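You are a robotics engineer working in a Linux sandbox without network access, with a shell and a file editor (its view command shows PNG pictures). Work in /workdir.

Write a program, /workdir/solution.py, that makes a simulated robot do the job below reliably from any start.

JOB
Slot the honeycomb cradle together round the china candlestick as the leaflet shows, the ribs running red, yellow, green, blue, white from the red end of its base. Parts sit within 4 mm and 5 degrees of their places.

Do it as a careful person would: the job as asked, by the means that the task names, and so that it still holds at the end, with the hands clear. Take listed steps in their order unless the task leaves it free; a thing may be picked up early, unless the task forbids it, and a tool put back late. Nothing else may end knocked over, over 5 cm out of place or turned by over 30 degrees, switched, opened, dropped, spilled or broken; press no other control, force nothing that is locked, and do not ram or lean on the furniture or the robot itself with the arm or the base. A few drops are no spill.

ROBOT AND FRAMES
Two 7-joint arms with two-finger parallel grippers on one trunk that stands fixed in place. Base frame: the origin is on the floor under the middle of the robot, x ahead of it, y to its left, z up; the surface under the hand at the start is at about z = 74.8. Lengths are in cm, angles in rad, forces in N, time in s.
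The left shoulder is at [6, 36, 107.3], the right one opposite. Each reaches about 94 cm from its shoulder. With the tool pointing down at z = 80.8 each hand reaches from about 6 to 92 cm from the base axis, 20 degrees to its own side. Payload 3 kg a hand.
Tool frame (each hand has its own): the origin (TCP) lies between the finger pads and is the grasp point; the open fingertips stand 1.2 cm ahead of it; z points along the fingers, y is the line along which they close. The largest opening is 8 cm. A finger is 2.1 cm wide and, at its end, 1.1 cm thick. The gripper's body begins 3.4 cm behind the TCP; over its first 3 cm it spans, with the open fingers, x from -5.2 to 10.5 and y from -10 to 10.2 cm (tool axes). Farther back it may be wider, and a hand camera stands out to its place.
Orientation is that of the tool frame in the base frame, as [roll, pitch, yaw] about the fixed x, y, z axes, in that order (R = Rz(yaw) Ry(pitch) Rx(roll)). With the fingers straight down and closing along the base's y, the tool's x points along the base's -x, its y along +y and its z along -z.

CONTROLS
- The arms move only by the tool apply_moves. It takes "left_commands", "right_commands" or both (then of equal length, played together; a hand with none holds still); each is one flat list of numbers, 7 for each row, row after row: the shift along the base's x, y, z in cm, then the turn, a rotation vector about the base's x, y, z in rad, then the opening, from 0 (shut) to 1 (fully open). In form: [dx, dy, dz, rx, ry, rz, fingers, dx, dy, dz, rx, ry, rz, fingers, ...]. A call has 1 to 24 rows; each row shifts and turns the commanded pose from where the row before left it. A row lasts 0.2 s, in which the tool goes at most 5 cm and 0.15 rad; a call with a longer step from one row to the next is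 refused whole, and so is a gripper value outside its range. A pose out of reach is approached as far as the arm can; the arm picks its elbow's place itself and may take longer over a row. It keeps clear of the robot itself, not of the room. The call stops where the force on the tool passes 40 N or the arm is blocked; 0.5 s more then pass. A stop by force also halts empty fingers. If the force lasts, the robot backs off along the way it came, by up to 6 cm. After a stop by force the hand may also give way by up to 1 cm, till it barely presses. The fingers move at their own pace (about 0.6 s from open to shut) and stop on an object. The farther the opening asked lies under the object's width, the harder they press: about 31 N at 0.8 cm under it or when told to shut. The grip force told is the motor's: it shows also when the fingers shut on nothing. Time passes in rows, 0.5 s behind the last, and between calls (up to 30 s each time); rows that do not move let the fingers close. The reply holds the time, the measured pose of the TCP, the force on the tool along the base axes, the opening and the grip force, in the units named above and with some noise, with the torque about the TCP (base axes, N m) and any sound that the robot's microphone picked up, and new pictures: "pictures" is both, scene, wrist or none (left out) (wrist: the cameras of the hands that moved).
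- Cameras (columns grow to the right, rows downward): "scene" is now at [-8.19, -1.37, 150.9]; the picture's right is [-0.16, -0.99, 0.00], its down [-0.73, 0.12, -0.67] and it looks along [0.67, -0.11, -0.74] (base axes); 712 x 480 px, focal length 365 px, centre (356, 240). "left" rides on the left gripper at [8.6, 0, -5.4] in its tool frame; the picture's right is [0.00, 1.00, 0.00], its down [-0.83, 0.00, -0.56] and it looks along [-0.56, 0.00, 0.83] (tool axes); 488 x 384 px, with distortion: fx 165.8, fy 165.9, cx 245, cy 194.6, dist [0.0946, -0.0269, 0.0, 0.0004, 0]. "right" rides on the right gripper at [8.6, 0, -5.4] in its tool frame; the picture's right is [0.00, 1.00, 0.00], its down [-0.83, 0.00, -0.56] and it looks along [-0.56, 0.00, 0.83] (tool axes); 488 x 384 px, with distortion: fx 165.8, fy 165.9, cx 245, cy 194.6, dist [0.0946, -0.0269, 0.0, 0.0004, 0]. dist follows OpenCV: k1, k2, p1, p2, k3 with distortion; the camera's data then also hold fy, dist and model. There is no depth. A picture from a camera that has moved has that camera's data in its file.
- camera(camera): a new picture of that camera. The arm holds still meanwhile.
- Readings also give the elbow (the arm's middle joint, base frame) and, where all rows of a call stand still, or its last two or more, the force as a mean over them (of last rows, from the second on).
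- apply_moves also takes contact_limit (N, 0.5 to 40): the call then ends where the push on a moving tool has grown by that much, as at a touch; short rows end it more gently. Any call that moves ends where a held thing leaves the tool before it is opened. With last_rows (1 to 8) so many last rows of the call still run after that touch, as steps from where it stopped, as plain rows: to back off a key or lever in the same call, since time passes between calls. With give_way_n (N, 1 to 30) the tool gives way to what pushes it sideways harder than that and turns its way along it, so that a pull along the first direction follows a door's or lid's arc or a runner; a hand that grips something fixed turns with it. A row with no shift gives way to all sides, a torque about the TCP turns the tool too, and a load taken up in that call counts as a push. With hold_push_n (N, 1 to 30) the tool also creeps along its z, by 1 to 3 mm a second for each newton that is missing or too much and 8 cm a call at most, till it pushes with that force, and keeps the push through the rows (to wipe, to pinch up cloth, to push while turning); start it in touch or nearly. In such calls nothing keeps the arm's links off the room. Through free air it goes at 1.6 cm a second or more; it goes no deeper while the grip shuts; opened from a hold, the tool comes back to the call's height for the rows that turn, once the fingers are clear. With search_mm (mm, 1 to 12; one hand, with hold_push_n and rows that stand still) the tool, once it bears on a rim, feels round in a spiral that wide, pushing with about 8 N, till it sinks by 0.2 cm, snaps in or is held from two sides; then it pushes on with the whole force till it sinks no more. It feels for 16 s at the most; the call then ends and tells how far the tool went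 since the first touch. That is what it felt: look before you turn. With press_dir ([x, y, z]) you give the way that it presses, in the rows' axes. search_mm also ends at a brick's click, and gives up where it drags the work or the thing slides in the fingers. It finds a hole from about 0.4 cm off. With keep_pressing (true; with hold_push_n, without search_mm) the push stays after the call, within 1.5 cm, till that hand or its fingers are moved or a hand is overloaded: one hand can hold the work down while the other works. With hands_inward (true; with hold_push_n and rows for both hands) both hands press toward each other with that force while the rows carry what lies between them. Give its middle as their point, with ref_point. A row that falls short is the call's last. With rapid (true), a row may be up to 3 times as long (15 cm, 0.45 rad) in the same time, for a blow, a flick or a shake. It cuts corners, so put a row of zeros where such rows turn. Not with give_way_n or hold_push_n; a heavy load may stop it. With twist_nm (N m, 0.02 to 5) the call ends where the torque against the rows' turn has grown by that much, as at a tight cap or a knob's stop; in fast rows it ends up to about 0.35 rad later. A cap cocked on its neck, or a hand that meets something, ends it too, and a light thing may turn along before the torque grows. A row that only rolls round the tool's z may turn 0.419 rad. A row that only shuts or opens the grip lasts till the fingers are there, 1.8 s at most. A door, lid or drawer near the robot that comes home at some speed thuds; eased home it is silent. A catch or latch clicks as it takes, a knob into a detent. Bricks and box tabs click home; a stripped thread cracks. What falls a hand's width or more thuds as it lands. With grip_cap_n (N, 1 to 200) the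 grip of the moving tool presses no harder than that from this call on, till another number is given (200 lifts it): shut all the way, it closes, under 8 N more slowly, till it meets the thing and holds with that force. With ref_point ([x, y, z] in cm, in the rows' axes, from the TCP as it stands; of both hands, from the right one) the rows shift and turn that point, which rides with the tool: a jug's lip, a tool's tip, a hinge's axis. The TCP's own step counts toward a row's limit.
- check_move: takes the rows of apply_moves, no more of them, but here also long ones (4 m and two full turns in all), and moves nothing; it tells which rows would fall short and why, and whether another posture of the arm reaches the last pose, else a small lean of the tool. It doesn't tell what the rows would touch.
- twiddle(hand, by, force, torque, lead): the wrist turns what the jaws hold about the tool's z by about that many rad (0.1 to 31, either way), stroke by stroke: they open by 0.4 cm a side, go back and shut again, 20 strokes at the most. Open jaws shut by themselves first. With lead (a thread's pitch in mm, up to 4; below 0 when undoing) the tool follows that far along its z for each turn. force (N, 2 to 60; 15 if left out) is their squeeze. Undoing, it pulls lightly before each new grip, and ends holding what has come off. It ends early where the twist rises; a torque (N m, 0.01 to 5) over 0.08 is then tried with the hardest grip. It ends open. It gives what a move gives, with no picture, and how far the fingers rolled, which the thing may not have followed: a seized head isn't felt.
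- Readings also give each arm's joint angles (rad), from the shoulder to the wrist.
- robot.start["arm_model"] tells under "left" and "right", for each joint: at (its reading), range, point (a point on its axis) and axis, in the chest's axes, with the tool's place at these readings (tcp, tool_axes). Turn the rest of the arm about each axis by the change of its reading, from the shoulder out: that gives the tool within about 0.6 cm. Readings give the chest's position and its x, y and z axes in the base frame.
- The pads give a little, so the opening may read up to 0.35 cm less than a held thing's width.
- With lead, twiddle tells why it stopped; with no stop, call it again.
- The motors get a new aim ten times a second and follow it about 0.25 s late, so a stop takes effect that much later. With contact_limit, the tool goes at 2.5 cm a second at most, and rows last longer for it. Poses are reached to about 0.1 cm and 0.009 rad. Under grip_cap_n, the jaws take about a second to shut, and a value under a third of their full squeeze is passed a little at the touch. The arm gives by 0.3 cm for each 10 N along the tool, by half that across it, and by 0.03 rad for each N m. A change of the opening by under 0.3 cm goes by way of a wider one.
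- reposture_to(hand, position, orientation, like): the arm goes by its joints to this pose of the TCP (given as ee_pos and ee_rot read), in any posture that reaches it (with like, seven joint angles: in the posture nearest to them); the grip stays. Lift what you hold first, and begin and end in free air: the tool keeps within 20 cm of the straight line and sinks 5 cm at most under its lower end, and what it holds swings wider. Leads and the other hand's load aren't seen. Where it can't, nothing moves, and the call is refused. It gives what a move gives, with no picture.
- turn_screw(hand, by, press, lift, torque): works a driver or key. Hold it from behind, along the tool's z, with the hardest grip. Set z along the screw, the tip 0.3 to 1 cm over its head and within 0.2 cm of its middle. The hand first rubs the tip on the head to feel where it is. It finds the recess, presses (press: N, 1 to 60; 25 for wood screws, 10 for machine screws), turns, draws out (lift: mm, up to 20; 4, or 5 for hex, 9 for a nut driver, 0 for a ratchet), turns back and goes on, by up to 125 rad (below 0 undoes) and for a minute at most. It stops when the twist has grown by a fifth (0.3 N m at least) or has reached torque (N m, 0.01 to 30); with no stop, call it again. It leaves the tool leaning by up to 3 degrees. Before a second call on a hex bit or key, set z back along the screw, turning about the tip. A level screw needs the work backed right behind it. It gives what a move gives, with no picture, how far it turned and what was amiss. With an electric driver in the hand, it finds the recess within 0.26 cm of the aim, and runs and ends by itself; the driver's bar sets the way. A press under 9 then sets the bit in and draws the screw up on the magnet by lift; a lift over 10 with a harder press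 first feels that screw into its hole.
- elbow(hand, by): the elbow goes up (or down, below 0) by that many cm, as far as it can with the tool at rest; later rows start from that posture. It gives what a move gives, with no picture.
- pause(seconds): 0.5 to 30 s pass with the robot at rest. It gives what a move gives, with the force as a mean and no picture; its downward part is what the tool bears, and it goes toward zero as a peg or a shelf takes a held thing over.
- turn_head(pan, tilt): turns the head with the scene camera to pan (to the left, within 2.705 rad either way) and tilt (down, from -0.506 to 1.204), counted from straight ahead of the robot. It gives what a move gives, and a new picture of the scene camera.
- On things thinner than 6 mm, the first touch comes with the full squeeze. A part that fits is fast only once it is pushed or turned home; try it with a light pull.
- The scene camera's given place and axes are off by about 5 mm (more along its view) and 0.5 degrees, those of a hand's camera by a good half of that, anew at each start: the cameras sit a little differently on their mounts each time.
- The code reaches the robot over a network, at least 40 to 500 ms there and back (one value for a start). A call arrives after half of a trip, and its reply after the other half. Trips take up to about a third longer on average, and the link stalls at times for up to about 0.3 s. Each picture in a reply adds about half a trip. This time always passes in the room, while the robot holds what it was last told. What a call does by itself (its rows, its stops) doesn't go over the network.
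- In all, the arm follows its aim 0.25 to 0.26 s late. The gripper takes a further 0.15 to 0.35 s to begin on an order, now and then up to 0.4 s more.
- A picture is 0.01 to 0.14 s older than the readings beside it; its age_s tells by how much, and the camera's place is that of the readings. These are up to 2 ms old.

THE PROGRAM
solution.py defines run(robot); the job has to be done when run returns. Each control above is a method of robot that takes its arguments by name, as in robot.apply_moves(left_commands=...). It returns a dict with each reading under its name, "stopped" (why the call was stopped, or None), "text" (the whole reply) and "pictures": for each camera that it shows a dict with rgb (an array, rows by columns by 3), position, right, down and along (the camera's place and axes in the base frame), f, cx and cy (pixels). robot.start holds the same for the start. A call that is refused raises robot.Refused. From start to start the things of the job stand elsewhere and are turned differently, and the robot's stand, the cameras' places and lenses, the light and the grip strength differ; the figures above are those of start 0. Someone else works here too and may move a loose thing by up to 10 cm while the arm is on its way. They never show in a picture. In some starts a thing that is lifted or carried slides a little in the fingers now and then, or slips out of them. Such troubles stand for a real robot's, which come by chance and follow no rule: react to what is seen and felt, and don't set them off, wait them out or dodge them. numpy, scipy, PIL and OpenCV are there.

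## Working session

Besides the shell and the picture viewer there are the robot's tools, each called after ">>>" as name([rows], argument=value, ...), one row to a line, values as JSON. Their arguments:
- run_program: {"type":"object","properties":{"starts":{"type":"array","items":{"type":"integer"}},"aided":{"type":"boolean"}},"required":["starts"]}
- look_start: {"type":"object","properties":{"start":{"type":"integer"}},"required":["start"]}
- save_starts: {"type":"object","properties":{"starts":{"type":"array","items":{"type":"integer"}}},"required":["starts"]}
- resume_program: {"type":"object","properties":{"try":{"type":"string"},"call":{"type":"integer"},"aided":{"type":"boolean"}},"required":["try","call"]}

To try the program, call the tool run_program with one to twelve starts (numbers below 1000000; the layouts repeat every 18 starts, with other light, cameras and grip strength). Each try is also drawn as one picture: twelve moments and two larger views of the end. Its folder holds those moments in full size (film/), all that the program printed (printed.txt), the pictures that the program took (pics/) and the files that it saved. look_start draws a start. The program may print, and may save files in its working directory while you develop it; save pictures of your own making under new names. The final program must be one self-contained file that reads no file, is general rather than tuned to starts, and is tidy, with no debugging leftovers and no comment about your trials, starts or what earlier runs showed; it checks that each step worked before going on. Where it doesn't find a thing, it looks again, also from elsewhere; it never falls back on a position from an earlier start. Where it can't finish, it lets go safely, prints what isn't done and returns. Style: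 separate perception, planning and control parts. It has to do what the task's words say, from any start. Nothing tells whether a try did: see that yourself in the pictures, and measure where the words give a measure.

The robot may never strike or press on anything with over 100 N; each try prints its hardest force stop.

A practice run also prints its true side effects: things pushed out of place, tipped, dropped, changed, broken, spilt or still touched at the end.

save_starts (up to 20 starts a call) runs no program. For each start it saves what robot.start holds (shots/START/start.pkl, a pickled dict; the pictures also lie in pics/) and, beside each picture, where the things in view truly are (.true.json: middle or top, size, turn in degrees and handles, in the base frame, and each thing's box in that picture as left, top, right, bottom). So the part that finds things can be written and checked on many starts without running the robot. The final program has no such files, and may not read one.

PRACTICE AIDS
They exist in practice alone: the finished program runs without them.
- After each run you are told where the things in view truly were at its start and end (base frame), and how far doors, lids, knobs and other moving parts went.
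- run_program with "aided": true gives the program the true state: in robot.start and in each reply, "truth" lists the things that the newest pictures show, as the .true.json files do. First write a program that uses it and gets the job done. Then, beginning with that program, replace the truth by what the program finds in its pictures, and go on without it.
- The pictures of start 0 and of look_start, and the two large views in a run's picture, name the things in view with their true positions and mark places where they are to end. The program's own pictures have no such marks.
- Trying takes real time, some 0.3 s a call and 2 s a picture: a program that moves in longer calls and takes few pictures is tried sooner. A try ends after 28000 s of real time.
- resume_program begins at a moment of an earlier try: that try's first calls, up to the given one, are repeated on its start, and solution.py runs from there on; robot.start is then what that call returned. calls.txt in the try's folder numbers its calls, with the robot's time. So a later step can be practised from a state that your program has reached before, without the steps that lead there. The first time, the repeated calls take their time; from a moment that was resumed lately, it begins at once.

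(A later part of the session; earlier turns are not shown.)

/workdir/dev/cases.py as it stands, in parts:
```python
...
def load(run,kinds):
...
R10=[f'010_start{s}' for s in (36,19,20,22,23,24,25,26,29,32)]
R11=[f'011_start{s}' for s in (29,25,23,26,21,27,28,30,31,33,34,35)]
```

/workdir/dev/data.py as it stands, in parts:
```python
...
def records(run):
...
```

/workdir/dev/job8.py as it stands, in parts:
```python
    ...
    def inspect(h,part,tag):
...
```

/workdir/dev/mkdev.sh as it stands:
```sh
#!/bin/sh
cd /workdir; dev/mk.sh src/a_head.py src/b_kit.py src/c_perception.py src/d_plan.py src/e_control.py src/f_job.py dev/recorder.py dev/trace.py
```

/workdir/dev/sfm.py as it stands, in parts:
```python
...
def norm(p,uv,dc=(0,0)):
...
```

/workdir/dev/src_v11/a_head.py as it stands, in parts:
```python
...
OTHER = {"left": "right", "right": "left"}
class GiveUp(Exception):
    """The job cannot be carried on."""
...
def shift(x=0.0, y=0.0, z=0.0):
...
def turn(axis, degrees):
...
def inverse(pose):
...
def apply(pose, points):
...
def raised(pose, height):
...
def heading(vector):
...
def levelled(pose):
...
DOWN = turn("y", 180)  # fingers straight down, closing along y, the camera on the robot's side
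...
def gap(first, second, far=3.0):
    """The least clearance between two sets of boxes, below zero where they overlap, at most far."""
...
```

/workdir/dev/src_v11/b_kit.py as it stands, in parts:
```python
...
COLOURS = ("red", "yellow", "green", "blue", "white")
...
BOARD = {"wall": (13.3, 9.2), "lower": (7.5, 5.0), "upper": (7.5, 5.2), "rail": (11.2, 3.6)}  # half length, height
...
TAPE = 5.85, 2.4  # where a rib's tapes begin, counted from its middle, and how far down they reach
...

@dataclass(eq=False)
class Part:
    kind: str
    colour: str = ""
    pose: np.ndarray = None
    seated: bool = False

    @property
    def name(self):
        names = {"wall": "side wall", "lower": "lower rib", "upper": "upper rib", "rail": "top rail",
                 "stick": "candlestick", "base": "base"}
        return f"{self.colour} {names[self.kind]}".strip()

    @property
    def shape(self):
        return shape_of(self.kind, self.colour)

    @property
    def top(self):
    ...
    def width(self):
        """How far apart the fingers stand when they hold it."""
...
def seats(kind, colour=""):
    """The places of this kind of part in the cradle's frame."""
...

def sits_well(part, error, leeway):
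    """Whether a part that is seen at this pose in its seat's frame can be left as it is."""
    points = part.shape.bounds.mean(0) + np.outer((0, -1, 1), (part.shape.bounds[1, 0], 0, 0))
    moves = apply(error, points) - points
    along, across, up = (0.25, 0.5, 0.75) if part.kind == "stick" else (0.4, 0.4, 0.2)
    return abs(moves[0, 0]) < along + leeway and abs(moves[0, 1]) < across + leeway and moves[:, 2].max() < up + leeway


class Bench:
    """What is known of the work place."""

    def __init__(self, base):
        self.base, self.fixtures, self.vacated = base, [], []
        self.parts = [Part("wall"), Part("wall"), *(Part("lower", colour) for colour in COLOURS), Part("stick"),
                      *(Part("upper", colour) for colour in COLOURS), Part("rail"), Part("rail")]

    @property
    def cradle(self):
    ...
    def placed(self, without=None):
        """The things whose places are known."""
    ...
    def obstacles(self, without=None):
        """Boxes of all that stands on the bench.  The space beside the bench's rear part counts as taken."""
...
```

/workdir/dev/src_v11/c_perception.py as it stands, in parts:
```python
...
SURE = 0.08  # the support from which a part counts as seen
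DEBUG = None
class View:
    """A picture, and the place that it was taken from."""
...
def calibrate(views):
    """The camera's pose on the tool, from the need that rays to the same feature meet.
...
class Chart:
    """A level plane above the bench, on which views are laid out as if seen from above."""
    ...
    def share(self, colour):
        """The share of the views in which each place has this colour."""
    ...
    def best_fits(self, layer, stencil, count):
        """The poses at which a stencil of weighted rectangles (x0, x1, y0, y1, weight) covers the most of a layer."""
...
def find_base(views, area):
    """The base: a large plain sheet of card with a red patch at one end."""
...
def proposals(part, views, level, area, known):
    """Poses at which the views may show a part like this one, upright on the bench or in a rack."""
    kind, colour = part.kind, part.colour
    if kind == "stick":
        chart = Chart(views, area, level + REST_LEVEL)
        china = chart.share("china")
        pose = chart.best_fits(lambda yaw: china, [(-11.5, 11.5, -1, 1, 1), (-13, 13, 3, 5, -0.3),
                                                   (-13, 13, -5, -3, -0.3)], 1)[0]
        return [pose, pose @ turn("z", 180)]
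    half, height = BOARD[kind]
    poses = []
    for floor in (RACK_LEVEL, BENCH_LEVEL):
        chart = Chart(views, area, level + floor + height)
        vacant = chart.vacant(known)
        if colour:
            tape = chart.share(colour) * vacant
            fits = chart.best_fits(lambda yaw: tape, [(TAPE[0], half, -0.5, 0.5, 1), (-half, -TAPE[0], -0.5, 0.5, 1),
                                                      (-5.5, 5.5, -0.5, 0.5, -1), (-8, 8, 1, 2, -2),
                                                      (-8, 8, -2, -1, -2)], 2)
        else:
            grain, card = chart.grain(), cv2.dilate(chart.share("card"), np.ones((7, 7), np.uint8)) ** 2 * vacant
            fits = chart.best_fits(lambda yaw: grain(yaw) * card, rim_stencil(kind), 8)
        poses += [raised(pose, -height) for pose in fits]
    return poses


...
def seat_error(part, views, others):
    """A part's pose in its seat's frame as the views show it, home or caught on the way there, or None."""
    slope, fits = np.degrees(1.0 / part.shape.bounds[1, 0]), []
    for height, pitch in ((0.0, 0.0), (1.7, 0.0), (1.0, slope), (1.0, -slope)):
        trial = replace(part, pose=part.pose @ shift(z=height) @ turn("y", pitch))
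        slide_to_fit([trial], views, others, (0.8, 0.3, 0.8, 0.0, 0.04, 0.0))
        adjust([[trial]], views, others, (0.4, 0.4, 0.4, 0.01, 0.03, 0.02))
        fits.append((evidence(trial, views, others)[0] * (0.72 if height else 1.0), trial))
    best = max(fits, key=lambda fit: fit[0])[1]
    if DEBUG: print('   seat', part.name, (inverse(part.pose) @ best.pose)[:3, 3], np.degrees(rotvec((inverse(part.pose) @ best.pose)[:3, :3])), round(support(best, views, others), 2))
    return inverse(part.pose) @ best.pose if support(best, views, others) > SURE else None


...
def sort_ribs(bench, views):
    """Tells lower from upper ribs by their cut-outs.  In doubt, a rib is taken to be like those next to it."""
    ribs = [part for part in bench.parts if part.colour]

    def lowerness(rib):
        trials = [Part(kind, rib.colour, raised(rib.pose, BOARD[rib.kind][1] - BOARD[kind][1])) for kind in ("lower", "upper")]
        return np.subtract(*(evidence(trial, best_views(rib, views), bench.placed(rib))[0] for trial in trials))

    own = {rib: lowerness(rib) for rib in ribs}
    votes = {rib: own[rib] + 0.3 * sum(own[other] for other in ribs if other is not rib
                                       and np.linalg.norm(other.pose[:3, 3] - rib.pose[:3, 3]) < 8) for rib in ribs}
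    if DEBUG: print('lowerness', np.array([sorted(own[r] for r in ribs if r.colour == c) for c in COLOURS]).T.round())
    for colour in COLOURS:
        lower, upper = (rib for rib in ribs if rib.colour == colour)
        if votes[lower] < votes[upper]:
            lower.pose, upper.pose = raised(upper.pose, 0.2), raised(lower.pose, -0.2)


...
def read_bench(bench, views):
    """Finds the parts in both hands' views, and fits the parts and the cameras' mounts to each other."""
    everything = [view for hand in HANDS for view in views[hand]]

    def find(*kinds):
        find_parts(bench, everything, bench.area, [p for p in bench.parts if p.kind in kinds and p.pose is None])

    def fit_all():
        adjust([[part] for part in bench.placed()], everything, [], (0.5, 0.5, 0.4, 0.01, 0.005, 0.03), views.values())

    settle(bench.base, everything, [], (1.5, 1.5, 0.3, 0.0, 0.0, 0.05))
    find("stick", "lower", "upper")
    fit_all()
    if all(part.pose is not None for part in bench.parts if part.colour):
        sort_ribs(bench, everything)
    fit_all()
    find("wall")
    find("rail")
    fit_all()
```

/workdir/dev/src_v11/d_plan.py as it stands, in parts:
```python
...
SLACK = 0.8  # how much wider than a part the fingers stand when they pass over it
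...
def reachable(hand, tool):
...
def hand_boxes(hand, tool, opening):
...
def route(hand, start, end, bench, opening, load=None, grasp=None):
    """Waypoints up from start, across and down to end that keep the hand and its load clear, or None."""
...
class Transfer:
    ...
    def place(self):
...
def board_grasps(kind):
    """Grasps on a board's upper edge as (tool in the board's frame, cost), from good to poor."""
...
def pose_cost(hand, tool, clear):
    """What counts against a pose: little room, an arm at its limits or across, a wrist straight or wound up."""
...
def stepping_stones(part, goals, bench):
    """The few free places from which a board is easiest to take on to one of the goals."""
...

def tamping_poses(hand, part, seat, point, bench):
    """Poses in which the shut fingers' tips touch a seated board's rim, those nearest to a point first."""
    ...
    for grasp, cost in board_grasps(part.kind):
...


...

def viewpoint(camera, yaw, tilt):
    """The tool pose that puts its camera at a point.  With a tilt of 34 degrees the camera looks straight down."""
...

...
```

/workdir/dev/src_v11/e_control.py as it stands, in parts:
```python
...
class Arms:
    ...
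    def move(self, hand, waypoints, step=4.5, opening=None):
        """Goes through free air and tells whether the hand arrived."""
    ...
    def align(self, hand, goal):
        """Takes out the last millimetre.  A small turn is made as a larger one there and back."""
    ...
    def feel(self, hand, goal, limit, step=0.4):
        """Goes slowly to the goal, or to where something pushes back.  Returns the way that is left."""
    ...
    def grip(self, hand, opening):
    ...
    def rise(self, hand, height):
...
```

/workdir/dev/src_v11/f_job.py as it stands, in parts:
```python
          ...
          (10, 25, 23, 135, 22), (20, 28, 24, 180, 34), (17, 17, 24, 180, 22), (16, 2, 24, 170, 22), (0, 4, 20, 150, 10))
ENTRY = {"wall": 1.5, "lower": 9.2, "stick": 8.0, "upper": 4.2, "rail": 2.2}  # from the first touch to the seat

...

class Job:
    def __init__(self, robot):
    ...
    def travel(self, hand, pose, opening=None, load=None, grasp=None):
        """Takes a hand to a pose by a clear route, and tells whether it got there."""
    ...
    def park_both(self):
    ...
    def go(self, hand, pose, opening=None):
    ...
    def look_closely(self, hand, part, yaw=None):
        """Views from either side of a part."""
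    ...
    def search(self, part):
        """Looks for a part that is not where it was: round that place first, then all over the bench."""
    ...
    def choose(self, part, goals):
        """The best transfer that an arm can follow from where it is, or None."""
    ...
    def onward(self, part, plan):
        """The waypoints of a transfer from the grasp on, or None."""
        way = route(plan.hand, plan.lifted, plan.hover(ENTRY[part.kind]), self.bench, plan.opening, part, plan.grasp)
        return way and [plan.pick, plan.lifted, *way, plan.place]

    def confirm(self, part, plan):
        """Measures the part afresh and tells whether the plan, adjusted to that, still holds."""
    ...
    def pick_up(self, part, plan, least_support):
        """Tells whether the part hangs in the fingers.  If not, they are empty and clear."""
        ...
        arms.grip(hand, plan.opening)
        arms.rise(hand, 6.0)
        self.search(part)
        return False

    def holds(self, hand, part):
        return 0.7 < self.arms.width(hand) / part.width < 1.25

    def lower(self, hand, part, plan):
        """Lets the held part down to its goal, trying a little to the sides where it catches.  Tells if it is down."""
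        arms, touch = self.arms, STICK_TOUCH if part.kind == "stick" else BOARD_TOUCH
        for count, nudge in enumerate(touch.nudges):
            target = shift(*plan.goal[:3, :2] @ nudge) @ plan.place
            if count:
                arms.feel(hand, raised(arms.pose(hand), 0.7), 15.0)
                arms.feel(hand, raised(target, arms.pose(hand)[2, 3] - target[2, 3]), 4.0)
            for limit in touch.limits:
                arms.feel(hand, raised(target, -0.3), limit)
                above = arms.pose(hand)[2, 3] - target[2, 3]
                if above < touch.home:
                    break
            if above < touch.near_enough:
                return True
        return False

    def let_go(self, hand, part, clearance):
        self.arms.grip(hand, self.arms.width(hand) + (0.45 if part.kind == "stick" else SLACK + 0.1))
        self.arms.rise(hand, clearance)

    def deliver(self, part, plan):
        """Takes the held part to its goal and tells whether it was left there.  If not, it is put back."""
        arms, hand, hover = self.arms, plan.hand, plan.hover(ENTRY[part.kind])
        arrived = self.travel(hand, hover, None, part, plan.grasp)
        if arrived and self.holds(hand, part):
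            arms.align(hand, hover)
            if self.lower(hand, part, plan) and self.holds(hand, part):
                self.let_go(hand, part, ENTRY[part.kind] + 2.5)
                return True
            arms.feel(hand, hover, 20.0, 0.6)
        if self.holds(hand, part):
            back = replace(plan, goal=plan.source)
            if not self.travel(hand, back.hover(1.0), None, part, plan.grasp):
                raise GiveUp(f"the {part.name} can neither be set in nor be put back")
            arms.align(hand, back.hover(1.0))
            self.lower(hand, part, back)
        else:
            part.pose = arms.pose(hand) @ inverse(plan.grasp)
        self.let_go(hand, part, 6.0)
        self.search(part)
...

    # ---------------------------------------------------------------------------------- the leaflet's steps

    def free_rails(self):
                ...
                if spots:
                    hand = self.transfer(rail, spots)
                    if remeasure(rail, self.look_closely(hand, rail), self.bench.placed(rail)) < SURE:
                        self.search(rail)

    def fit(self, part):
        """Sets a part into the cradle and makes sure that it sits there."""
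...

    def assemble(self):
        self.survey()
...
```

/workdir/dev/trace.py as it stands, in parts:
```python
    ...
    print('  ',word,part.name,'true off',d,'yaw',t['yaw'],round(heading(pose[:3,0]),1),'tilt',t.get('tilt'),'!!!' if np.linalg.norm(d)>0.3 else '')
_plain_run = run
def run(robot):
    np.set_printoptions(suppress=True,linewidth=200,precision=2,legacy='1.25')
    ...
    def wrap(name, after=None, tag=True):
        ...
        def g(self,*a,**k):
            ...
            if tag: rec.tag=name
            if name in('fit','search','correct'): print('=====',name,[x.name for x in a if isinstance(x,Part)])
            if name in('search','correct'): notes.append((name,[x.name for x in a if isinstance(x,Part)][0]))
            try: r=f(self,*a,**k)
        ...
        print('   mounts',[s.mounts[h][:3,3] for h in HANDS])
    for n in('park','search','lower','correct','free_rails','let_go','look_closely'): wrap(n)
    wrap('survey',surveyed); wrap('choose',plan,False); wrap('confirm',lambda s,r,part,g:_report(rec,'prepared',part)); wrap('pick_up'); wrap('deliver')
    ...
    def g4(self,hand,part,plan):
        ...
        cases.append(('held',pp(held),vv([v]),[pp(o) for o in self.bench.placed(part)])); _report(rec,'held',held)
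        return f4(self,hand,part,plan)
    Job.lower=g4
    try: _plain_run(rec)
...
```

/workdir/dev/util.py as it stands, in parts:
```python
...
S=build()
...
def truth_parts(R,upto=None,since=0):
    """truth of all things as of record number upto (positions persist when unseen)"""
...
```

```bash
cd /workdir; python3 - <<'EOF'
import re
p='src/f_job.py'; s=open(p).read()
a=s.index('ENTRY = {'); b=s.index('class Job:')
s=s[:a]+'''

@dataclass
class Touch:
    """How a held part is let down into its seat.  Heights are counted from the seat."""
    entry: float              # where it first meets the cradle
    past_catches: float       # below this height there is nothing left for it to catch on
    home: float = 0.2         # below this height it is pushed no further
    near_enough: float = 2.4  # below this height it may be let go if it will not come lower
    limits: tuple = (6.0, 8.0, 12.0, 16.0)  # ever firmer pushes, in N
    nudges: tuple = ((0, 0), (0.25, 0), (-0.25, 0), (0, 0.25), (0, -0.25), (0.55, 0), (-0.55, 0), (1, 0), (-1, 0))


TOUCH = {"wall": Touch(1.5, 0.2), "lower": Touch(9.2, 1.4), "upper": Touch(4.2, 2.4), "rail": Touch(2.2, 0.2),
         "stick": Touch(8.0, 1.8, 1.5, 1.8, (5.0, 7.0), tuple((-0.15, y) for y in (0, 0.13, -0.13, 0.26, -0.26)))}


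'''+s[b:]
s=s.replace('''        way = route(plan.hand, plan.lifted, plan.hover(ENTRY[part.kind]), self.bench, plan.opening, part, plan.grasp)
''','''        hover = plan.hover(TOUCH[part.kind].entry)
        way = route(plan.hand, plan.lifted, hover, self.bench, plan.opening, part, plan.grasp)
''')
s=s.replace('''        arms.rise(hand, 6.0)
        self.search(part)
        return False

    def holds''','''        arms.rise(hand, 6.0)
        return False

    def holds''')
a=s.index('    def lower(self'); b=s.index('    # ---------------------------------------------------------------------------------- the leaflet')
s=s[:a]+'''    def lower(self, hand, part, plan):
        """Lets the held part down to its goal, trying a little to the sides where it catches.  Tells if it is down."""
        arms, touch, heights = self.arms, TOUCH[part.kind], {}

        def press(nudge):
            target = shift(*plan.goal[:3, :2] @ nudge) @ plan.place
            if heights:
                arms.feel(hand, raised(arms.pose(hand), 0.7), 15.0)
                arms.feel(hand, raised(target, arms.pose(hand)[2, 3] - target[2, 3]), 4.0)
            for limit in touch.limits:
                arms.feel(hand, raised(target, -0.3), limit)
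                heights[nudge] = arms.pose(hand)[2, 3] - target[2, 3]
                if heights[nudge] < touch.home:
                    break
            return heights[nudge]

        if any(press(nudge) < touch.past_catches for nudge in touch.nudges):
            return True
        return press(min(heights, key=lambda nudge: heights[nudge] + np.hypot(*nudge))) < touch.near_enough

    def let_go(self, hand, part):
        self.arms.grip(hand, self.arms.width(hand) + (0.45 if part.kind == "stick" else SLACK + 0.1))
        self.arms.rise(hand, TOUCH[part.kind].entry + 2.5)

    def set_down(self, part, plan):
        """Takes the held part to its goal and tells whether it is down there."""
        hand, hover = plan.hand, plan.hover(TOUCH[part.kind].entry)
        if not (self.travel(hand, hover, None, part, plan.grasp) and self.holds(hand, part)):
            return False
        self.arms.align(hand, hover)
        if self.lower(hand, part, plan) and self.holds(hand, part):
            self.let_go(hand, part)
            return True
        self.arms.feel(hand, hover, 20.0, 0.6)
        return False

    def deliver(self, part, plan):
        """Tells whether the held part was left at its goal.  If not, it has been put back, or lost and found."""
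        if self.set_down(part, plan):
            return True
        for goal in (levelled(plan.source), plan.source):
            if self.holds(plan.hand, part) and self.set_down(part, replace(plan, goal=goal)):
                return False
        if self.holds(plan.hand, part):
            raise GiveUp(f"the {part.name} can neither be set in nor be put back")
        part.pose = self.arms.pose(plan.hand) @ inverse(plan.grasp)
        self.let_go(plan.hand, part)
        self.search(part)
        return False

    def transfer(self, part, goals):
        """Takes a part to one of the goals, by way of another place if need be.  Returns the plan that did it."""
        for attempt in range(8):
            if part.pose is None:
                self.search(part)
            targets, plan = goals, self.choose(part, goals)
            if plan is None:
                self.park_both()
                plan = self.choose(part, goals)
            if plan is None:
                targets = stepping_stones(part, goals, self.bench)
                plan = self.choose(part, targets)
            if plan is None:
                raise GiveUp(f"no hand can get at the {part.name}")
            if (self.confirm(part, plan) and self.pick_up(part, plan, 0.5 * SURE / (1 + attempt))
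                    and self.deliver(part, plan)):
                self.bench.vacated.append(replace(part, pose=levelled(part.pose)))
                part.pose = min(targets, key=lambda goal: np.linalg.norm(goal[:3, 3] - plan.goal[:3, 3]))
                if targets is goals:
                    return plan
        raise GiveUp(f"the {part.name} could not be moved")

    # ---------------------------------------------------------------------------------- putting right

    def reach_down(self, hand, poses, opening):
        """Comes down to the first of the poses that the hand can get to, and returns its number or None."""
        for number, pose in enumerate(poses):
            if reachable(hand, pose) and self.go(hand, raised(pose, 5.0), opening):
                self.arms.align(hand, raised(pose, 5.0))
                if self.arms.feel(hand, pose, 4.0, 0.6) < 0.4:
                    return number
                self.arms.rise(hand, 6.0)
        return None

    def push(self, hand, strokes, limit):
        """Makes one of the strokes, each a start and an end, with the fingers shut."""
        number = self.reach_down(hand, [start for start, _ in strokes], 0.0)
        if number is not None:
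            start, end = strokes[number]
            self.arms.feel(hand, end, limit, 0.2)
            self.arms.move(hand, [start], 1.0)
            self.arms.rise(hand, 6.0)

    def reseat(self, part, plan, error):
        """Grips a board as it stands, lifts it free of what it has caught on and lets it down again."""
        arms, hand = self.arms, plan.hand
        pick = part.pose @ error @ inverse(part.pose) @ plan.place
        if self.reach_down(hand, [pick], part.width + SLACK + 0.2) is not None:
            arms.grip(hand, 0.0)
            arms.feel(hand, raised(pick, 0.8), 15.0)
            arms.feel(hand, raised(plan.place, displacements(part, error)[:, 2].max() + 0.8), 8.0)
            self.lower(hand, part, plan)
            self.let_go(hand, part)

    def correct(self, part, plan, error, attempt):
        """Shoves the candlestick along, presses down a board that only stands a little high, or sets it in again."""
        moves = displacements(part, error)
        if part.kind == "stick":
            self.push(plan.hand, stick_shoves(part.pose, error[0, 3]), 7.0)
        elif np.abs(moves[0, :2]).max() < 0.35 and moves[:, 2].max() < 0.8 and attempt % 2 == 0:
            high_end = apply(part.pose, part.shape.bounds[moves[1:, 2].argmax()] * (1, 0, 0))
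            self.push(plan.hand, tamping_strokes(plan.hand, part, high_end, self.bench), 16.0)
        else:
            self.reseat(part, plan, error)

'''+s[b:]
s=s.replace('''                    hand = self.transfer(rail, spots)
''','''                    hand = self.transfer(rail, spots).hand
''')
a=s.index('    def fit(self'); b=s.index('    def assemble(self')
s=s[:a]+'''    def inspect(self, hand, part):
        """A part's pose in its seat's frame, or None if neither hand's camera shows it there."""
        for watcher in (hand, OTHER[hand]):
            error = seat_error(part, self.look_closely(watcher, part), self.bench.placed(part))
            if error is not None:
                return error
        return None

    def fit(self, part):
        """Sets a part into the cradle and makes sure that it sits there."""
        taken = [other.pose for other in self.bench.parts if other.seated and other.kind == part.kind]
        places = [self.bench.cradle @ seat for seat in seats(part.kind, part.colour)]
        places = [place for place in places if not any(np.allclose(place, pose) for pose in taken)]
        plan = None
        for attempt in range(7):
            plan = plan or self.transfer(part, sorted(places, key=lambda place: -place[0, 3]))
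            error = self.inspect(plan.hand, part)
            if error is None:
                plan = None
                self.search(part)
            elif sits_well(part, error, 0.05 * min(attempt, 3)):
                part.seated = True
                return
            else:
                self.correct(part, plan, error, attempt)
        raise GiveUp(f"the {part.name} does not sit in its place")

'''+s[b:]
open(p,'w').write(s)

p='src/b_kit.py'; s=open(p).read()
a=s.index('def sits_well'); b=s.index('class Bench:')
s=s[:a]+'''def displacements(part, error):
    """How far the middle and the two ends of a part are off when it has this pose in its seat's frame."""
    points = part.shape.bounds.mean(0) + np.outer((0, -1, 1), (part.shape.bounds[1, 0], 0, 0))
    return apply(error, points) - points


def sits_well(part, error, leeway):
    """Whether a part that is seen at this pose in its seat's frame can be left as it is."""
    moves = displacements(part, error)
    tolerances = (0.28, 0.5, 0.75) if part.kind == "stick" else (0.3, 0.4, 0.2)
    return (np.array([*np.abs(moves[0, :2]), moves[:, 2].max()]) < np.add(tolerances, leeway)).all()


'''+s[b:]
open(p,'w').write(s)

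p='src/d_plan.py'; s=open(p).read()
a=s.index('def tamping_poses'); b=s.index('def viewpoint(')
s=s[:a]+'''def tamping_strokes(hand, part, point, bench):
    """Strokes of the shut fingers' tips down on to a seated board's rim, those nearest to a point first."""
    obstacles, (half, height), poses = bench.obstacles(without=part), BOARD[part.kind], []
    for grasp, cost in board_grasps(part.kind):
        tip = apply(grasp, [(x, 0, 1.2) for x in np.linspace(-0.9, 0.9, 7)])
        tool = part.pose @ shift(z=height - tip[np.abs(tip[:, 0]) < half, 2].min()) @ grasp
        if reachable(hand, tool) and gap(hand_boxes(hand, tool, 0.0), obstacles) > 0.05:
            poses.append((np.linalg.norm(tool[:3, 3] - point) + cost + pose_cost(hand, tool, 1.0), tool))
    return [(raised(tool, 1.6), raised(tool, -0.4)) for _, tool in sorted(poses, key=lambda pair: pair[0])[:8]]


def stick_shoves(seat, offset):
    """Strokes of the shut fingers that bring the candlestick's end from this offset back to its place."""
    side = np.sign(offset)
    return [[seat @ shift(side * along, 0, 2.25) @ turn("z", flip) @ DOWN for along in (13.4 + abs(offset), 12.35)]
            for flip in (0, 180)]


'''+s[b:]
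open(p,'w').write(s)

p='src/c_perception.py'; s=open(p).read()
s=s.replace('''    slope, fits = np.degrees(1.0 / part.shape.bounds[1, 0]), []
''','''    if not views:
        return None
    slope, fits = np.degrees(1.0 / part.shape.bounds[1, 0]), []
''')
open(p,'w').write(s)
EOF
grep -h "^   seat " runs/011*/dev.txt | grep -v candle | python3 -c "
import sys,re,numpy as np,collections
D=collections.defaultdict(list)
for l in sys.stdin:
    k=[k for k in('wall','lower','upper','rail') if k in l][0]; D[k].append([float(x) for x in re.findall(r'-?\d+\.\d*',l)])
np.set_printoptions(suppress=True,precision=2,linewidth=200)
for k,v in D.items():
    v=np.array(v); print(k,len(v)); print('  |x|',np.sort(abs(v[:,0]))[-10:],'|y|',np.sort(abs(v[:,1]))[-6:]); print('  z',np.sort(v[:,2])[-8:],np.median(v[:,2]),'sup',np.sort(v[:,-1])[:5])
"; grep -n "white lower" runs/011_start29/dev.txt | head
```

```text
wall 26
  |x| [0.11 0.13 0.14 0.16 0.17 0.2  0.78 0.79 0.8  0.87] |y| [0.1  0.11 0.13 0.14 0.14 0.15]
  z [-0.15 -0.14 -0.13 -0.13  0.49  0.49  0.5   0.51] -0.225 sup [0.18 0.18 0.18 0.19 0.2 ]
lower 55
  |x| [0.17 0.18 0.19 0.21 0.22 0.23 0.27 0.31 0.32 0.34] |y| [0.13 0.13 0.13 0.13 0.16 0.18]
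  z [-0.06 -0.06 -0.03 -0.01 -0.    0.01  0.05  0.06] -0.19 sup [0.15 0.15 0.15 0.16 0.16]
upper 53
  |x| [0.12 0.13 0.14 0.14 0.16 0.17 0.19 0.2  0.22 0.27] |y| [0.11 0.14 0.16 0.16 0.18 0.18]
  z [-0.01 -0.01 -0.    0.    0.01  0.02  0.04  0.05] -0.16 sup [0.13 0.14 0.14 0.15 0.15]
rail 21
  |x| [0.13 0.19 0.19 0.19 0.2  0.23 0.24 0.24 0.26 0.37] |y| [0.07 0.08 0.08 0.09 0.1  0.11]
  z [-0.13 -0.12 -0.08 -0.06 -0.04 -0.04 -0.03 -0.03] -0.19 sup [0.13 0.13 0.14 0.15 0.15]
33:   survey white lower rib no pose
263:===== fit ['white lower rib']
264:===== search ['white lower rib']
297:   prepared white lower rib true off [-0.04 -0.04  0.03] yaw 0.0 0.1 tilt 0 
308:   held white lower rib true off [ 0.21  0.04 -0.5 ] yaw 0.0 -0.4 tilt 3 !!!
315:   seat white lower rib [ 0.17 -0.01 -0.29] [ 0.01 -0.32  0.05] 0.17
316:   RESULT white lower rib true off [ 0.06 -0.01  0.07] yaw 0.0 -0.0 tilt 0 
```

```bash
cd /workdir; sed -i 's/else (0.3, 0.4, 0.2)/else (0.4, 0.4, 0.2)/' src/b_kit.py; sed -i 's/np.abs(moves\[0, :2\]).max() < 0.35 and/np.abs(moves[0, :2]).max() < 0.4 and/' src/f_job.py; cat dev/data.py; cat dev/sol.py 2>/dev/null | head -3; cat dev/t_det.py; sed -n 22,48p runs/011_start29/dev.txt | cut -c1-150
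```

```text
"""Recorded pictures with the tool pose, opening and truth."""
import sys,pickle,cv2,numpy as np
from scipy.spatial.transform import Rotation
np.set_printoptions(suppress=True,linewidth=200,precision=2,legacy='1.25')
def records(run):
    L=pickle.load(open(f'/workdir/runs/{run}/log.pkl','rb')); st={}; out=[]
    for i,e in enumerate(L):
        st.update(e['reply'])
        for c,p in e['reply']['pictures'].items():
            r=dict(i=i,tag=e['tag'] or 'start',cam=c,pic=dict(p,rgb=cv2.imdecode(p['rgb'],1)),truth=e['reply'].get('truth'),tool=None,width=8)
            if c!='scene':
                T=np.eye(4); T[:3,3]=st[c+'_ee_pos']; T[:3,:3]=Rotation.from_euler('xyz',st[c+'_ee_rot']).as_matrix(); r['tool']=T; r['width']=st[c+'_grip_width']
            out.append(r)
    return out
def build(*names):
    import types; m=types.ModuleType('sol'); sys.modules['sol']=m
    src='\n\n'.join(open(f'/workdir/src/{n}.py').read() for n in names or ('a_head','b_kit','c_perception','d_plan','e_control','f_job'))
    open('/tmp/sol_build.py','w').write(src); exec(compile(src,'/tmp/sol_build.py','exec'),m.__dict__); return m
RUNS=[f'008_start{s}' for s in (2,3,5,6,9,10,11,12,13,16)]+[f'007_start{s}' for s in (0,1,4,7,14,15)]
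import sys,time; sys.path.insert(0,'/workdir/dev')
from util import *
cal=pickle.load(open('/workdir/dev/cal.pkl','rb'))
for run in sys.argv[1:]:
    R=records(run); n=max(k for k,r in enumerate(R) if r['tag']=='survey')+1
    P=truth_parts(R,n); t=time.time(); tb=[p for p in P if p.kind=='base'][0]
    VV={h:[S.View(r['pic'],r['tool'],r['width'],cal[run,h][0]) for k,r in enumerate(R) if r['cam']==h and (r['tag']=='survey' or (k<n+2 and r['tag']=='inspect'))] for h in S.HANDS}; V=VV['left']+VV['right']
    base=S.find_base([S.View([r for r in R if r['tag']=='scene'][0]['pic'])],(25,90,-45,45))
    o=f"{run} scene {base.pose[:3,3]-tb.pose[:3,3]} {S.heading(base.pose[:3,0]):.0f}"
    B=S.Bench(base); S.DEBUG=D=[None]; S.read_bench(B,VV)
    o+=f" base {base.pose[:3,3]-tb.pose[:3,3]} {S.heading(base.pose[:3,0]):.1f}"+' %.0fs\n'%(time.time()-t)
    for p in B.parts:
        T=[q for q in P if (q.kind,q.colour)==(p.kind,p.colour)]
        if p.pose is None: o+=f' {p.name} MISSING;'; continue
        e=min(np.linalg.norm(q.pose[:3,3]-p.pose[:3,3]) for q in T)
        riv=[d[1] for d in D[1:] if d[0].colour==p.colour and (p.colour or d[0].kind==p.kind) and S.gap(d[0].solid(),p.solid())<0 and np.linalg.norm(d[0].pose-p.pose)>.7]
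        mine=[d[1] for d in D[1:] if d[0].colour==p.colour and np.linalg.norm(d[0].pose-p.pose)<=.7]
        o+=f" {p.kind[0]}{p.colour[:1]} {e:.2f}{'!!' if e>.45 else ''} {100*max(mine+[0]):.0f}/{100*max(riv+[0]):.0f};"
    print(o); S.DEBUG=None; S.find_leaflet(np.vstack([cal[run,h][1] for h in S.HANDS]),B)
  #60 75.4 l survey n7 [54.49, 14.04, 92.12] F [-0.4, -0.32, -0.03] [0.01, 0.01, 0.05] w 8.0 0.1 q [ 0.1  0.1  0.3  2.4 -0.8  0.5 -1.5] 
  #63 78.2 l survey n6 [52.82, 1.26, 91.96] F [0.36, -0.58, -0.09] [0.0, 0.02, -0.01] w 8.0 0.1 q [ 0.2  0.3  0.4  2.2 -0.8  0.6 -1.6] 
  #66 81.1 l survey n6 [39.94, 2.54, 89.65] F [-0.52, 0.39, -0.35] [0.02, 0.0, -0.02] w 8.0 0.1 q [ 0.2  0.1  0.6  2.5 -0.4  0.6 -1.5] 
863 905 foot [ 65.19 -13.41  73.95] normal [ 0.86  0.1  -0.5 ] span 35.17436121965237 ends [63.5   1.79 73.95] [ 67.39 -33.17  73.95]
   survey base true off [-0.03 -0.01  0.05] yaw -90.0 -90.0 tilt 0 
   survey side wall true off [ 0.04 -0.04  0.11] yaw -90.0 89.9 tilt 0 
   survey side wall true off [ 0.02 -0.06  0.11] yaw -90.0 90.1 tilt 0 
   survey red lower rib true off [-0.01 -0.02  0.07] yaw 0.0 0.0 tilt 0 
   survey yellow lower rib true off [-0.01  0.02  0.15] yaw 0.0 -0.1 tilt 0 
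   survey green lower rib true off [-0.04 -0.02  0.03] yaw 0.0 0.1 tilt 0 
   survey blue lower rib true off [-0.02 -0.03  0.09] yaw 0.0 -0.0 tilt 0 
   survey white lower rib no pose
   survey candlestick true off [0.   0.03 0.08] yaw -9.0 -90.1 tilt 90 
   survey red upper rib true off [0.01 0.01 0.12] yaw 0.0 -0.1 tilt 0 
   survey yellow upper rib true off [0.02 0.01 0.13] yaw 0.0 -0.1 tilt 0 
   survey green upper rib true off [-0.01  0.    0.08] yaw 0.0 -0.2 tilt 0 
   survey blue upper rib true off [-0.01 -0.02  0.09] yaw 0.0 -0.0 tilt 0 
   survey white upper rib true off [ 0.   -0.02  0.1 ] yaw 0.0 -0.1 tilt 0 
   survey top rail true off [0.05 0.03 0.11] yaw 91.0 90.8 tilt 0 
   survey top rail true off [0.02 0.02 0.18] yaw -90.0 90.1 tilt 0 
   mounts [array([ 8.44,  0.03, -4.81]), array([ 8.51,  0.07, -5.49])]
===== fit ['side wall']
   plan left at [2.25 0.   8.95] z [-0.  0. -1.] yaw -90 -90 lean [-0.    0.05] [ 0.28 -0.14] cost 3.9 stretch 46.3 37.7 bend 0.53 0.45
  #70 115.1 l look_closely n12 [64.53, 21.03, 88.48] F [0.38, 0.53, 0.01] [0.0, -0.01, 0.01] w 8.0 0.2 q [ 0.2  0.6  0.2  1.8 -0.7  1.2 -0.8] 
  #73 117.7 l look_closely n5 [56.34, 21.4, 88.76] F [-1.08, -0.04, -0.21] [-0.01, 0.0, 0.03] w 8.0 0.0 q [ 0.2  0.4  0.2  2.1 -0.7  1.1 -0.7] 
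   remeasure 0.15 0
   prepared side wall true off [0.03 0.01 0.11] yaw -90.0 90.3 tilt 0 
```

```bash
cd /workdir; cat > dev/t_survey.py <<'EOF'
"""python3 dev/t_survey.py run... : replays the survey's perception"""
import sys,time; sys.path.insert(0,'/workdir/dev')
from util import *
import os
def survey_views(run):
    R=records(run); VV={h:[S.View(r['pic'],r['tool'],r['width']) for r in R if r['cam']==h and r['tag']=='survey'] for h in S.HANDS}
    f=f'/workdir/runs/{run}/mounts.pkl'
    if not os.path.exists(f): pickle.dump({h:S.calibrate(VV[h])[0] for h in VV},open(f,'wb'))
    M=pickle.load(open(f,'rb'))
    for h in VV:
        for v in VV[h]: v.camera=v.tool@M[h]
    return R,VV
if __name__=='__main__':
  for run in sys.argv[1:]:
    R,VV=survey_views(run); n=max(k for k,r in enumerate(R) if r['tag']=='survey')+1
    P=truth_parts(R,n); t=time.time()
    base=S.find_base([S.View([r for r in R if r['cam']=='scene' and r['tag']=='survey'][0]['pic'])],S.WORK_AREA)
    B=S.Bench(base); S.DEBUG=D=[None]; S.read_bench(B,VV); o=f'{run} %.0fs\n'%(time.time()-t)
    for p in B.parts:
        T=[q for q in P if (q.kind,q.colour)==(p.kind,p.colour)]
        if p.pose is None:
            o+=f' {p.name} MISSING;'
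            for d in D[1:]:
                if d[0].colour==p.colour: print('  guess',d[0].name,d[0].pose[:3,3],round(S.heading(d[0].pose[:3,0])),round(d[1],2))
            print('  truth',[q.pose[:3,3] for q in T]); continue
        e=min(np.linalg.norm(q.pose[:3,3]-p.pose[:3,3]) for q in T)
        mine=[d[1] for d in D[1:] if d[0].colour==p.colour and np.linalg.norm(d[0].pose-p.pose)<=.7]
        o+=f" {p.kind[0]}{p.colour[:1]} {e:.2f}{'!!' if e>.45 else ''} {100*max(mine+[0]):.0f};"
    print(o); S.DEBUG=None
EOF
python3 dev/t_survey.py 011_start29; python3 dev/logshow.py 011_start29 a 0.8 4 survey:11-18
```

```text
  guess white upper rib [ 41.53 -31.28  74.73] 0 0.23
  guess white lower rib [ 41.49 -31.32  74.84] 0 0.19
  guess white upper rib [ 41.46 -31.42  74.13] 0 0.14
  guess white lower rib [ 41.2  -31.56  74.07] 0 0.09
  guess white lower rib [ 54.83 -31.18  74.84] 1 0.08
  guess white upper rib [ 54.82 -31.13  74.77] 1 0.07
  guess white upper rib [ 87.49 -44.1   74.02] 91 0.01
  guess white lower rib [ 87.53 -43.66  74.03] 93 -0.0
  truth [array([41.5, 29. , 74.8])]
011_start29 63s
 w 0.12 14; w 0.14 13; lr 0.08 19; ly 0.16 21; lg 0.05 20; lb 0.12 18; white lower rib MISSING; s 0.09 19; ur 0.12 21; uy 0.13 25; ug 0.09 22; ub 0.10 24; uw 0.10 23; r 0.13 22; r 0.18 17;
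```

View /workdir/v/a.png

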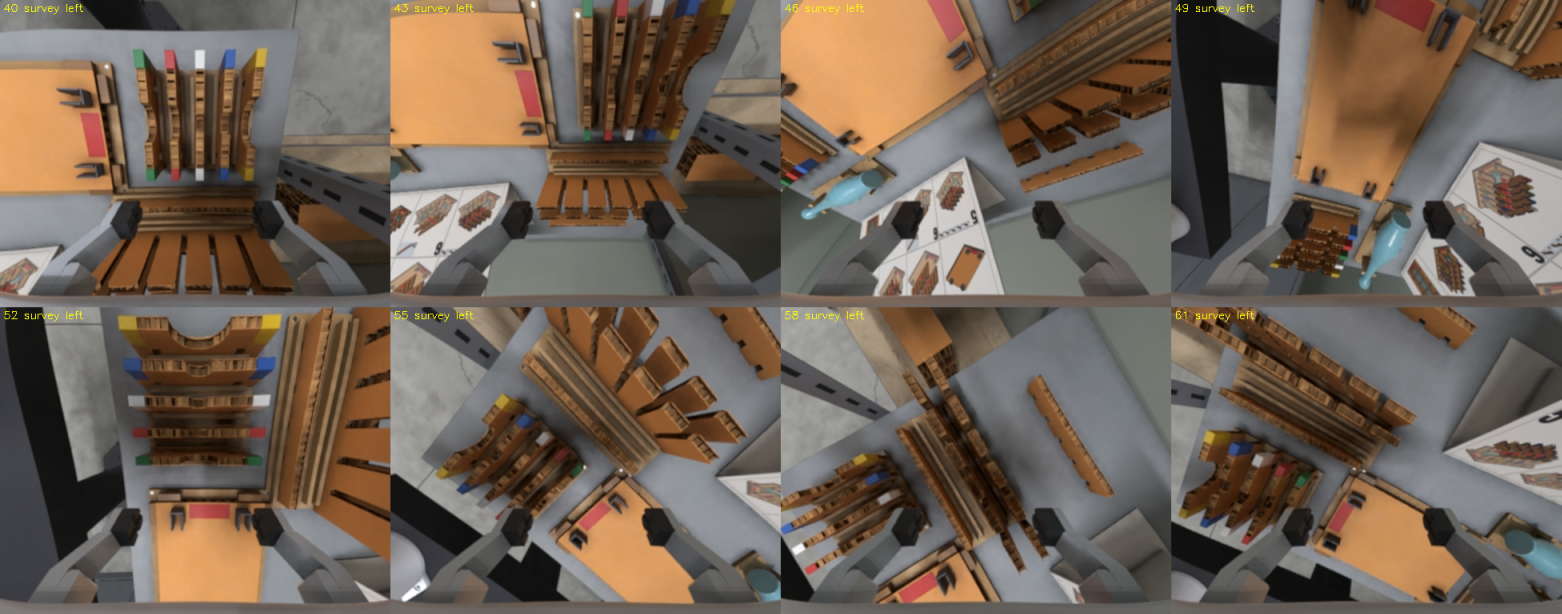

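```bash
cd /workdir; cat > dev/t_white.py <<'EOF'
import sys,time; sys.path.insert(0,'/workdir/dev')
from t_survey import *
from cases import R10,R11
for run in R11+R10:
    R,VV=survey_views(run); n=max(k for k,r in enumerate(R) if r['tag']=='survey')+1
    P=truth_parts(R,n+6); b=[p for p in P if p.kind=='base'][0]; B=S.Bench(b); V=VV['left']+VV['right']
    ch=S.Chart(V,B.area,74.8+5.1); o=run; T=[p for p in P if p.colour=='white']; half=7.5
    st=[(S.TAPE[0], half, -0.5, 0.5, 1), (-half, -S.TAPE[0], -0.5, 0.5, 1),(-5.5, 5.5, -0.5, 0.5, -1), (-8, 8, 1, 2, -2),(-8, 8, -2, -1, -2)]
    w=ch.share('white'); card=cv2.blur(ch.share('card'),(15,15))
    for name,layer in (('old',w),('sqrt',np.sqrt(w)),('card',w*(card>0.12)),('both',np.sqrt(w)*(card>0.12))):
        layer=layer.astype(np.float32); F=ch.best_fits(lambda yaw:layer,st,8)
        o+=f'  {name} '+str([next((k for k,f in enumerate(F) if np.linalg.norm(f[:2,3]-t.pose[:2,3])<1),None) for t in T])
    print(o,flush=True)
EOF
timeout 570 python3 dev/t_white.py
```

```text
011_start29  old [0, 2]  sqrt [0, 1]  card [0, None]  both [0, 2]
011_start25  old [0, 1]  sqrt [0, 1]  card [0, 1]  both [0, 1]
011_start23  old [0, 1]  sqrt [0, 1]  card [0, 1]  both [0, 1]
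011_start26  old [0, 1]  sqrt [0, 1]  card [0, 1]  both [0, 1]
011_start21  old [0, 1]  sqrt [0, 1]  card [0, 1]  both [0, 1]
011_start27  old [0, 1]  sqrt [0, 1]  card [0, 1]  both [0, 1]
011_start28  old [0, 1]  sqrt [0, 1]  card [0, 1]  both [0, 1]
011_start30  old [0, 1]  sqrt [0, 1]  card [0, 1]  both [0, 1]
011_start31  old [0, 1]  sqrt [0, 1]  card [0, 4]  both [0, 1]
011_start33  old [1, 0]  sqrt [0, 1]  card [0, 1]  both [0, 1]
011_start34  old [0, 1]  sqrt [0, 1]  card [0, 1]  both [0, 1]
011_start35  old [0, 1]  sqrt [0, 1]  card [0, 1]  both [0, 1]
010_start36  old [0, 1]  sqrt [0, 1]  card [0, 1]  both [0, 1]
010_start19  old [0, 1]  sqrt [0, 1]  card [0, 1]  both [0, 1]
010_start20  old [0, 1]  sqrt [0, 1]  card [0, 1]  both [0, 1]
010_start22  old [0, 1]  sqrt [0, 1]  card [0, 1]  both [0, 1]
010_start23  old [0, 1]  sqrt [0, 1]  card [0, 1]  both [0, 1]
010_start24  old [0, 1]  sqrt [0, 1]  card [0, 1]  both [0, 1]
010_start25  old [0, 1]  sqrt [0, 1]  card [0, 1]  both [0, 1]
010_start26  old [0, 1]  sqrt [0, 1]  card [0, 1]  both [0, 1]
010_start29  old [0, 2]  sqrt [0, 1]  card [0, None]  both [0, 7]
010_start32  old [0, 1]  sqrt [0, 1]  card [0, 1]  both [0, 1]
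```

```bash
cd /workdir; python3 - <<'EOF'
p='src/c_perception.py'; s=open(p).read()
s=s.replace("tape = chart.share(colour) * vacant","tape = np.sqrt(chart.share(colour)) * vacant")
s=s.replace("(-8, 8, -2, -1, -2)], 2)","(-8, 8, -2, -1, -2)], 3)")
s=s.replace("    ribs = [part for part in bench.parts if part.colour]\n","    ribs = [part for part in bench.placed() if part.colour]\n")
s=s.replace('''        lower, upper = (rib for rib in ribs if rib.colour == colour)
        if votes[lower] < votes[upper]:
            lower.pose, upper.pose = raised(upper.pose, 0.2), raised(lower.pose, -0.2)
''','''        lower, upper = (part for part in bench.parts if part.colour == colour)
        if votes.get(lower, 0) < votes.get(upper, 0):
            lower.pose, upper.pose = (raised(rib.pose, lift) if rib in ribs else None
                                      for rib, lift in ((upper, 0.2), (lower, -0.2)))
''')
s=s.replace('''    if all(part.pose is not None for part in bench.parts if part.colour):
        sort_ribs(bench, everything)
''','''    sort_ribs(bench, everything)
''')
s=s.replace('''    if DEBUG: print('lowerness', np.array([sorted(own[r] for r in ribs if r.colour == c) for c in COLOURS]).T.round())
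''','''    if DEBUG: print('lowerness', np.round(sorted(own.values())))
''')
open(p,'w').write(s)
EOF
timeout 570 python3 dev/t_survey.py 011_start29 011_start31 011_start25 011_start26
```

```text
lowerness [-108.  -53.  -47.  -38.  -32.   24.   31.   38.   46.   90.]
011_start29 64s
 w 0.12 14; w 0.14 13; lr 0.09 19; ly 0.16 21; lg 0.05 20; lb 0.12 18; lw 0.07 18; s 0.09 19; ur 0.12 21; uy 0.13 25; ug 0.09 22; ub 0.10 24; uw 0.10 23; r 0.13 22; r 0.18 17;
lowerness [-83. -45. -31. -23. -21.  16.  32.  36.  43.  73.]
011_start31 65s
 w 0.18 15; w 0.07 12; lr 0.13 20; ly 0.11 22; lg 0.10 21; lb 0.09 17; lw 0.10 17; s 0.06 17; ur 0.14 17; uy 0.20 21; ug 0.10 18; ub 0.18 17; uw 0.12 18; r 0.17 18; r 0.18 14;
lowerness [-69. -38. -31. -27. -16.  19.  26.  43.  54.  94.]
011_start25 78s
 w 0.08 15; w 0.10 14; lr 0.08 23; ly 0.10 28; lg 0.03 24; lb 0.10 22; lw 0.10 26; s 0.05 15; ur 0.11 16; uy 0.13 21; ug 0.08 17; ub 0.06 19; uw 0.19 16; r 0.18 23; r 0.17 18;
lowerness [-90. -36. -28. -17. -16.  23.  34.  46.  50.  85.]
011_start26 59s
 w 0.06 22; w 0.03 19; lr 0.08 26; ly 0.06 30; lg 0.04 26; lb 0.08 25; lw 0.07 27; s 0.09 15; ur 0.06 13; uy 0.12 19; ug 0.03 15; ub 0.09 16; uw 0.09 14; r 0.07 22; r 0.09 19;
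```

```bash
cd /workdir; python3 - <<'EOF'
p='dev/trace.py'; s=open(p).read()
s=s.replace("for n in('park','search','lower','correct','free_rails','let_go','look_closely'): wrap(n)","for n in('park','search','lower','correct','free_rails','let_go','look_closely','reseat'): wrap(n)")
s=s.replace("if name in('fit','search','correct'): print","if name in('fit','search','correct','reseat'): print")
s=s.replace("if name in('search','correct'): notes","if name in('search','correct','reseat'): notes")
s=s.replace('''        return f4(self,hand,part,plan)
''','''        if part.name in INJECT and np.linalg.norm(plan.goal[:2,3]-self.bench.cradle[:2,3])<10:
            off,nudging=INJECT.pop(part.name); print('   INJECT',off,nudging); plan=replace(plan,goal=plan.goal@shift(*off)); old=TOUCH[part.kind]
            self.arms.align(hand,plan.hover(old.entry))
            if not nudging: TOUCH[part.kind]=replace(old,nudges=old.nudges[:1])
            try: return f4(self,hand,part,plan)
            finally: TOUCH[part.kind]=old
        return f4(self,hand,part,plan)
''')
s=s.replace("_plain_run = run\n","INJECT={}\nexec(INJECTION)\n_plain_run = run\n")
open(p,'w').write(s)
EOF
cat > dev/inject.py <<'EOF'
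INJECTION='''
INJECT={'side wall':((0.5,0),False),'yellow lower rib':((0.9,0),False),'blue lower rib':((-1.1,0),True),'green upper rib':((0.8,0),False),'white upper rib':((0,1.6),True),'top rail':((1.0,0),False)}
'''
EOF
sed -i 's#dev/recorder.py dev/trace.py#dev/recorder.py dev/inject.py dev/trace.py#' dev/mkdev.sh; dev/mkdev.sh
```

```text
(no output)
```

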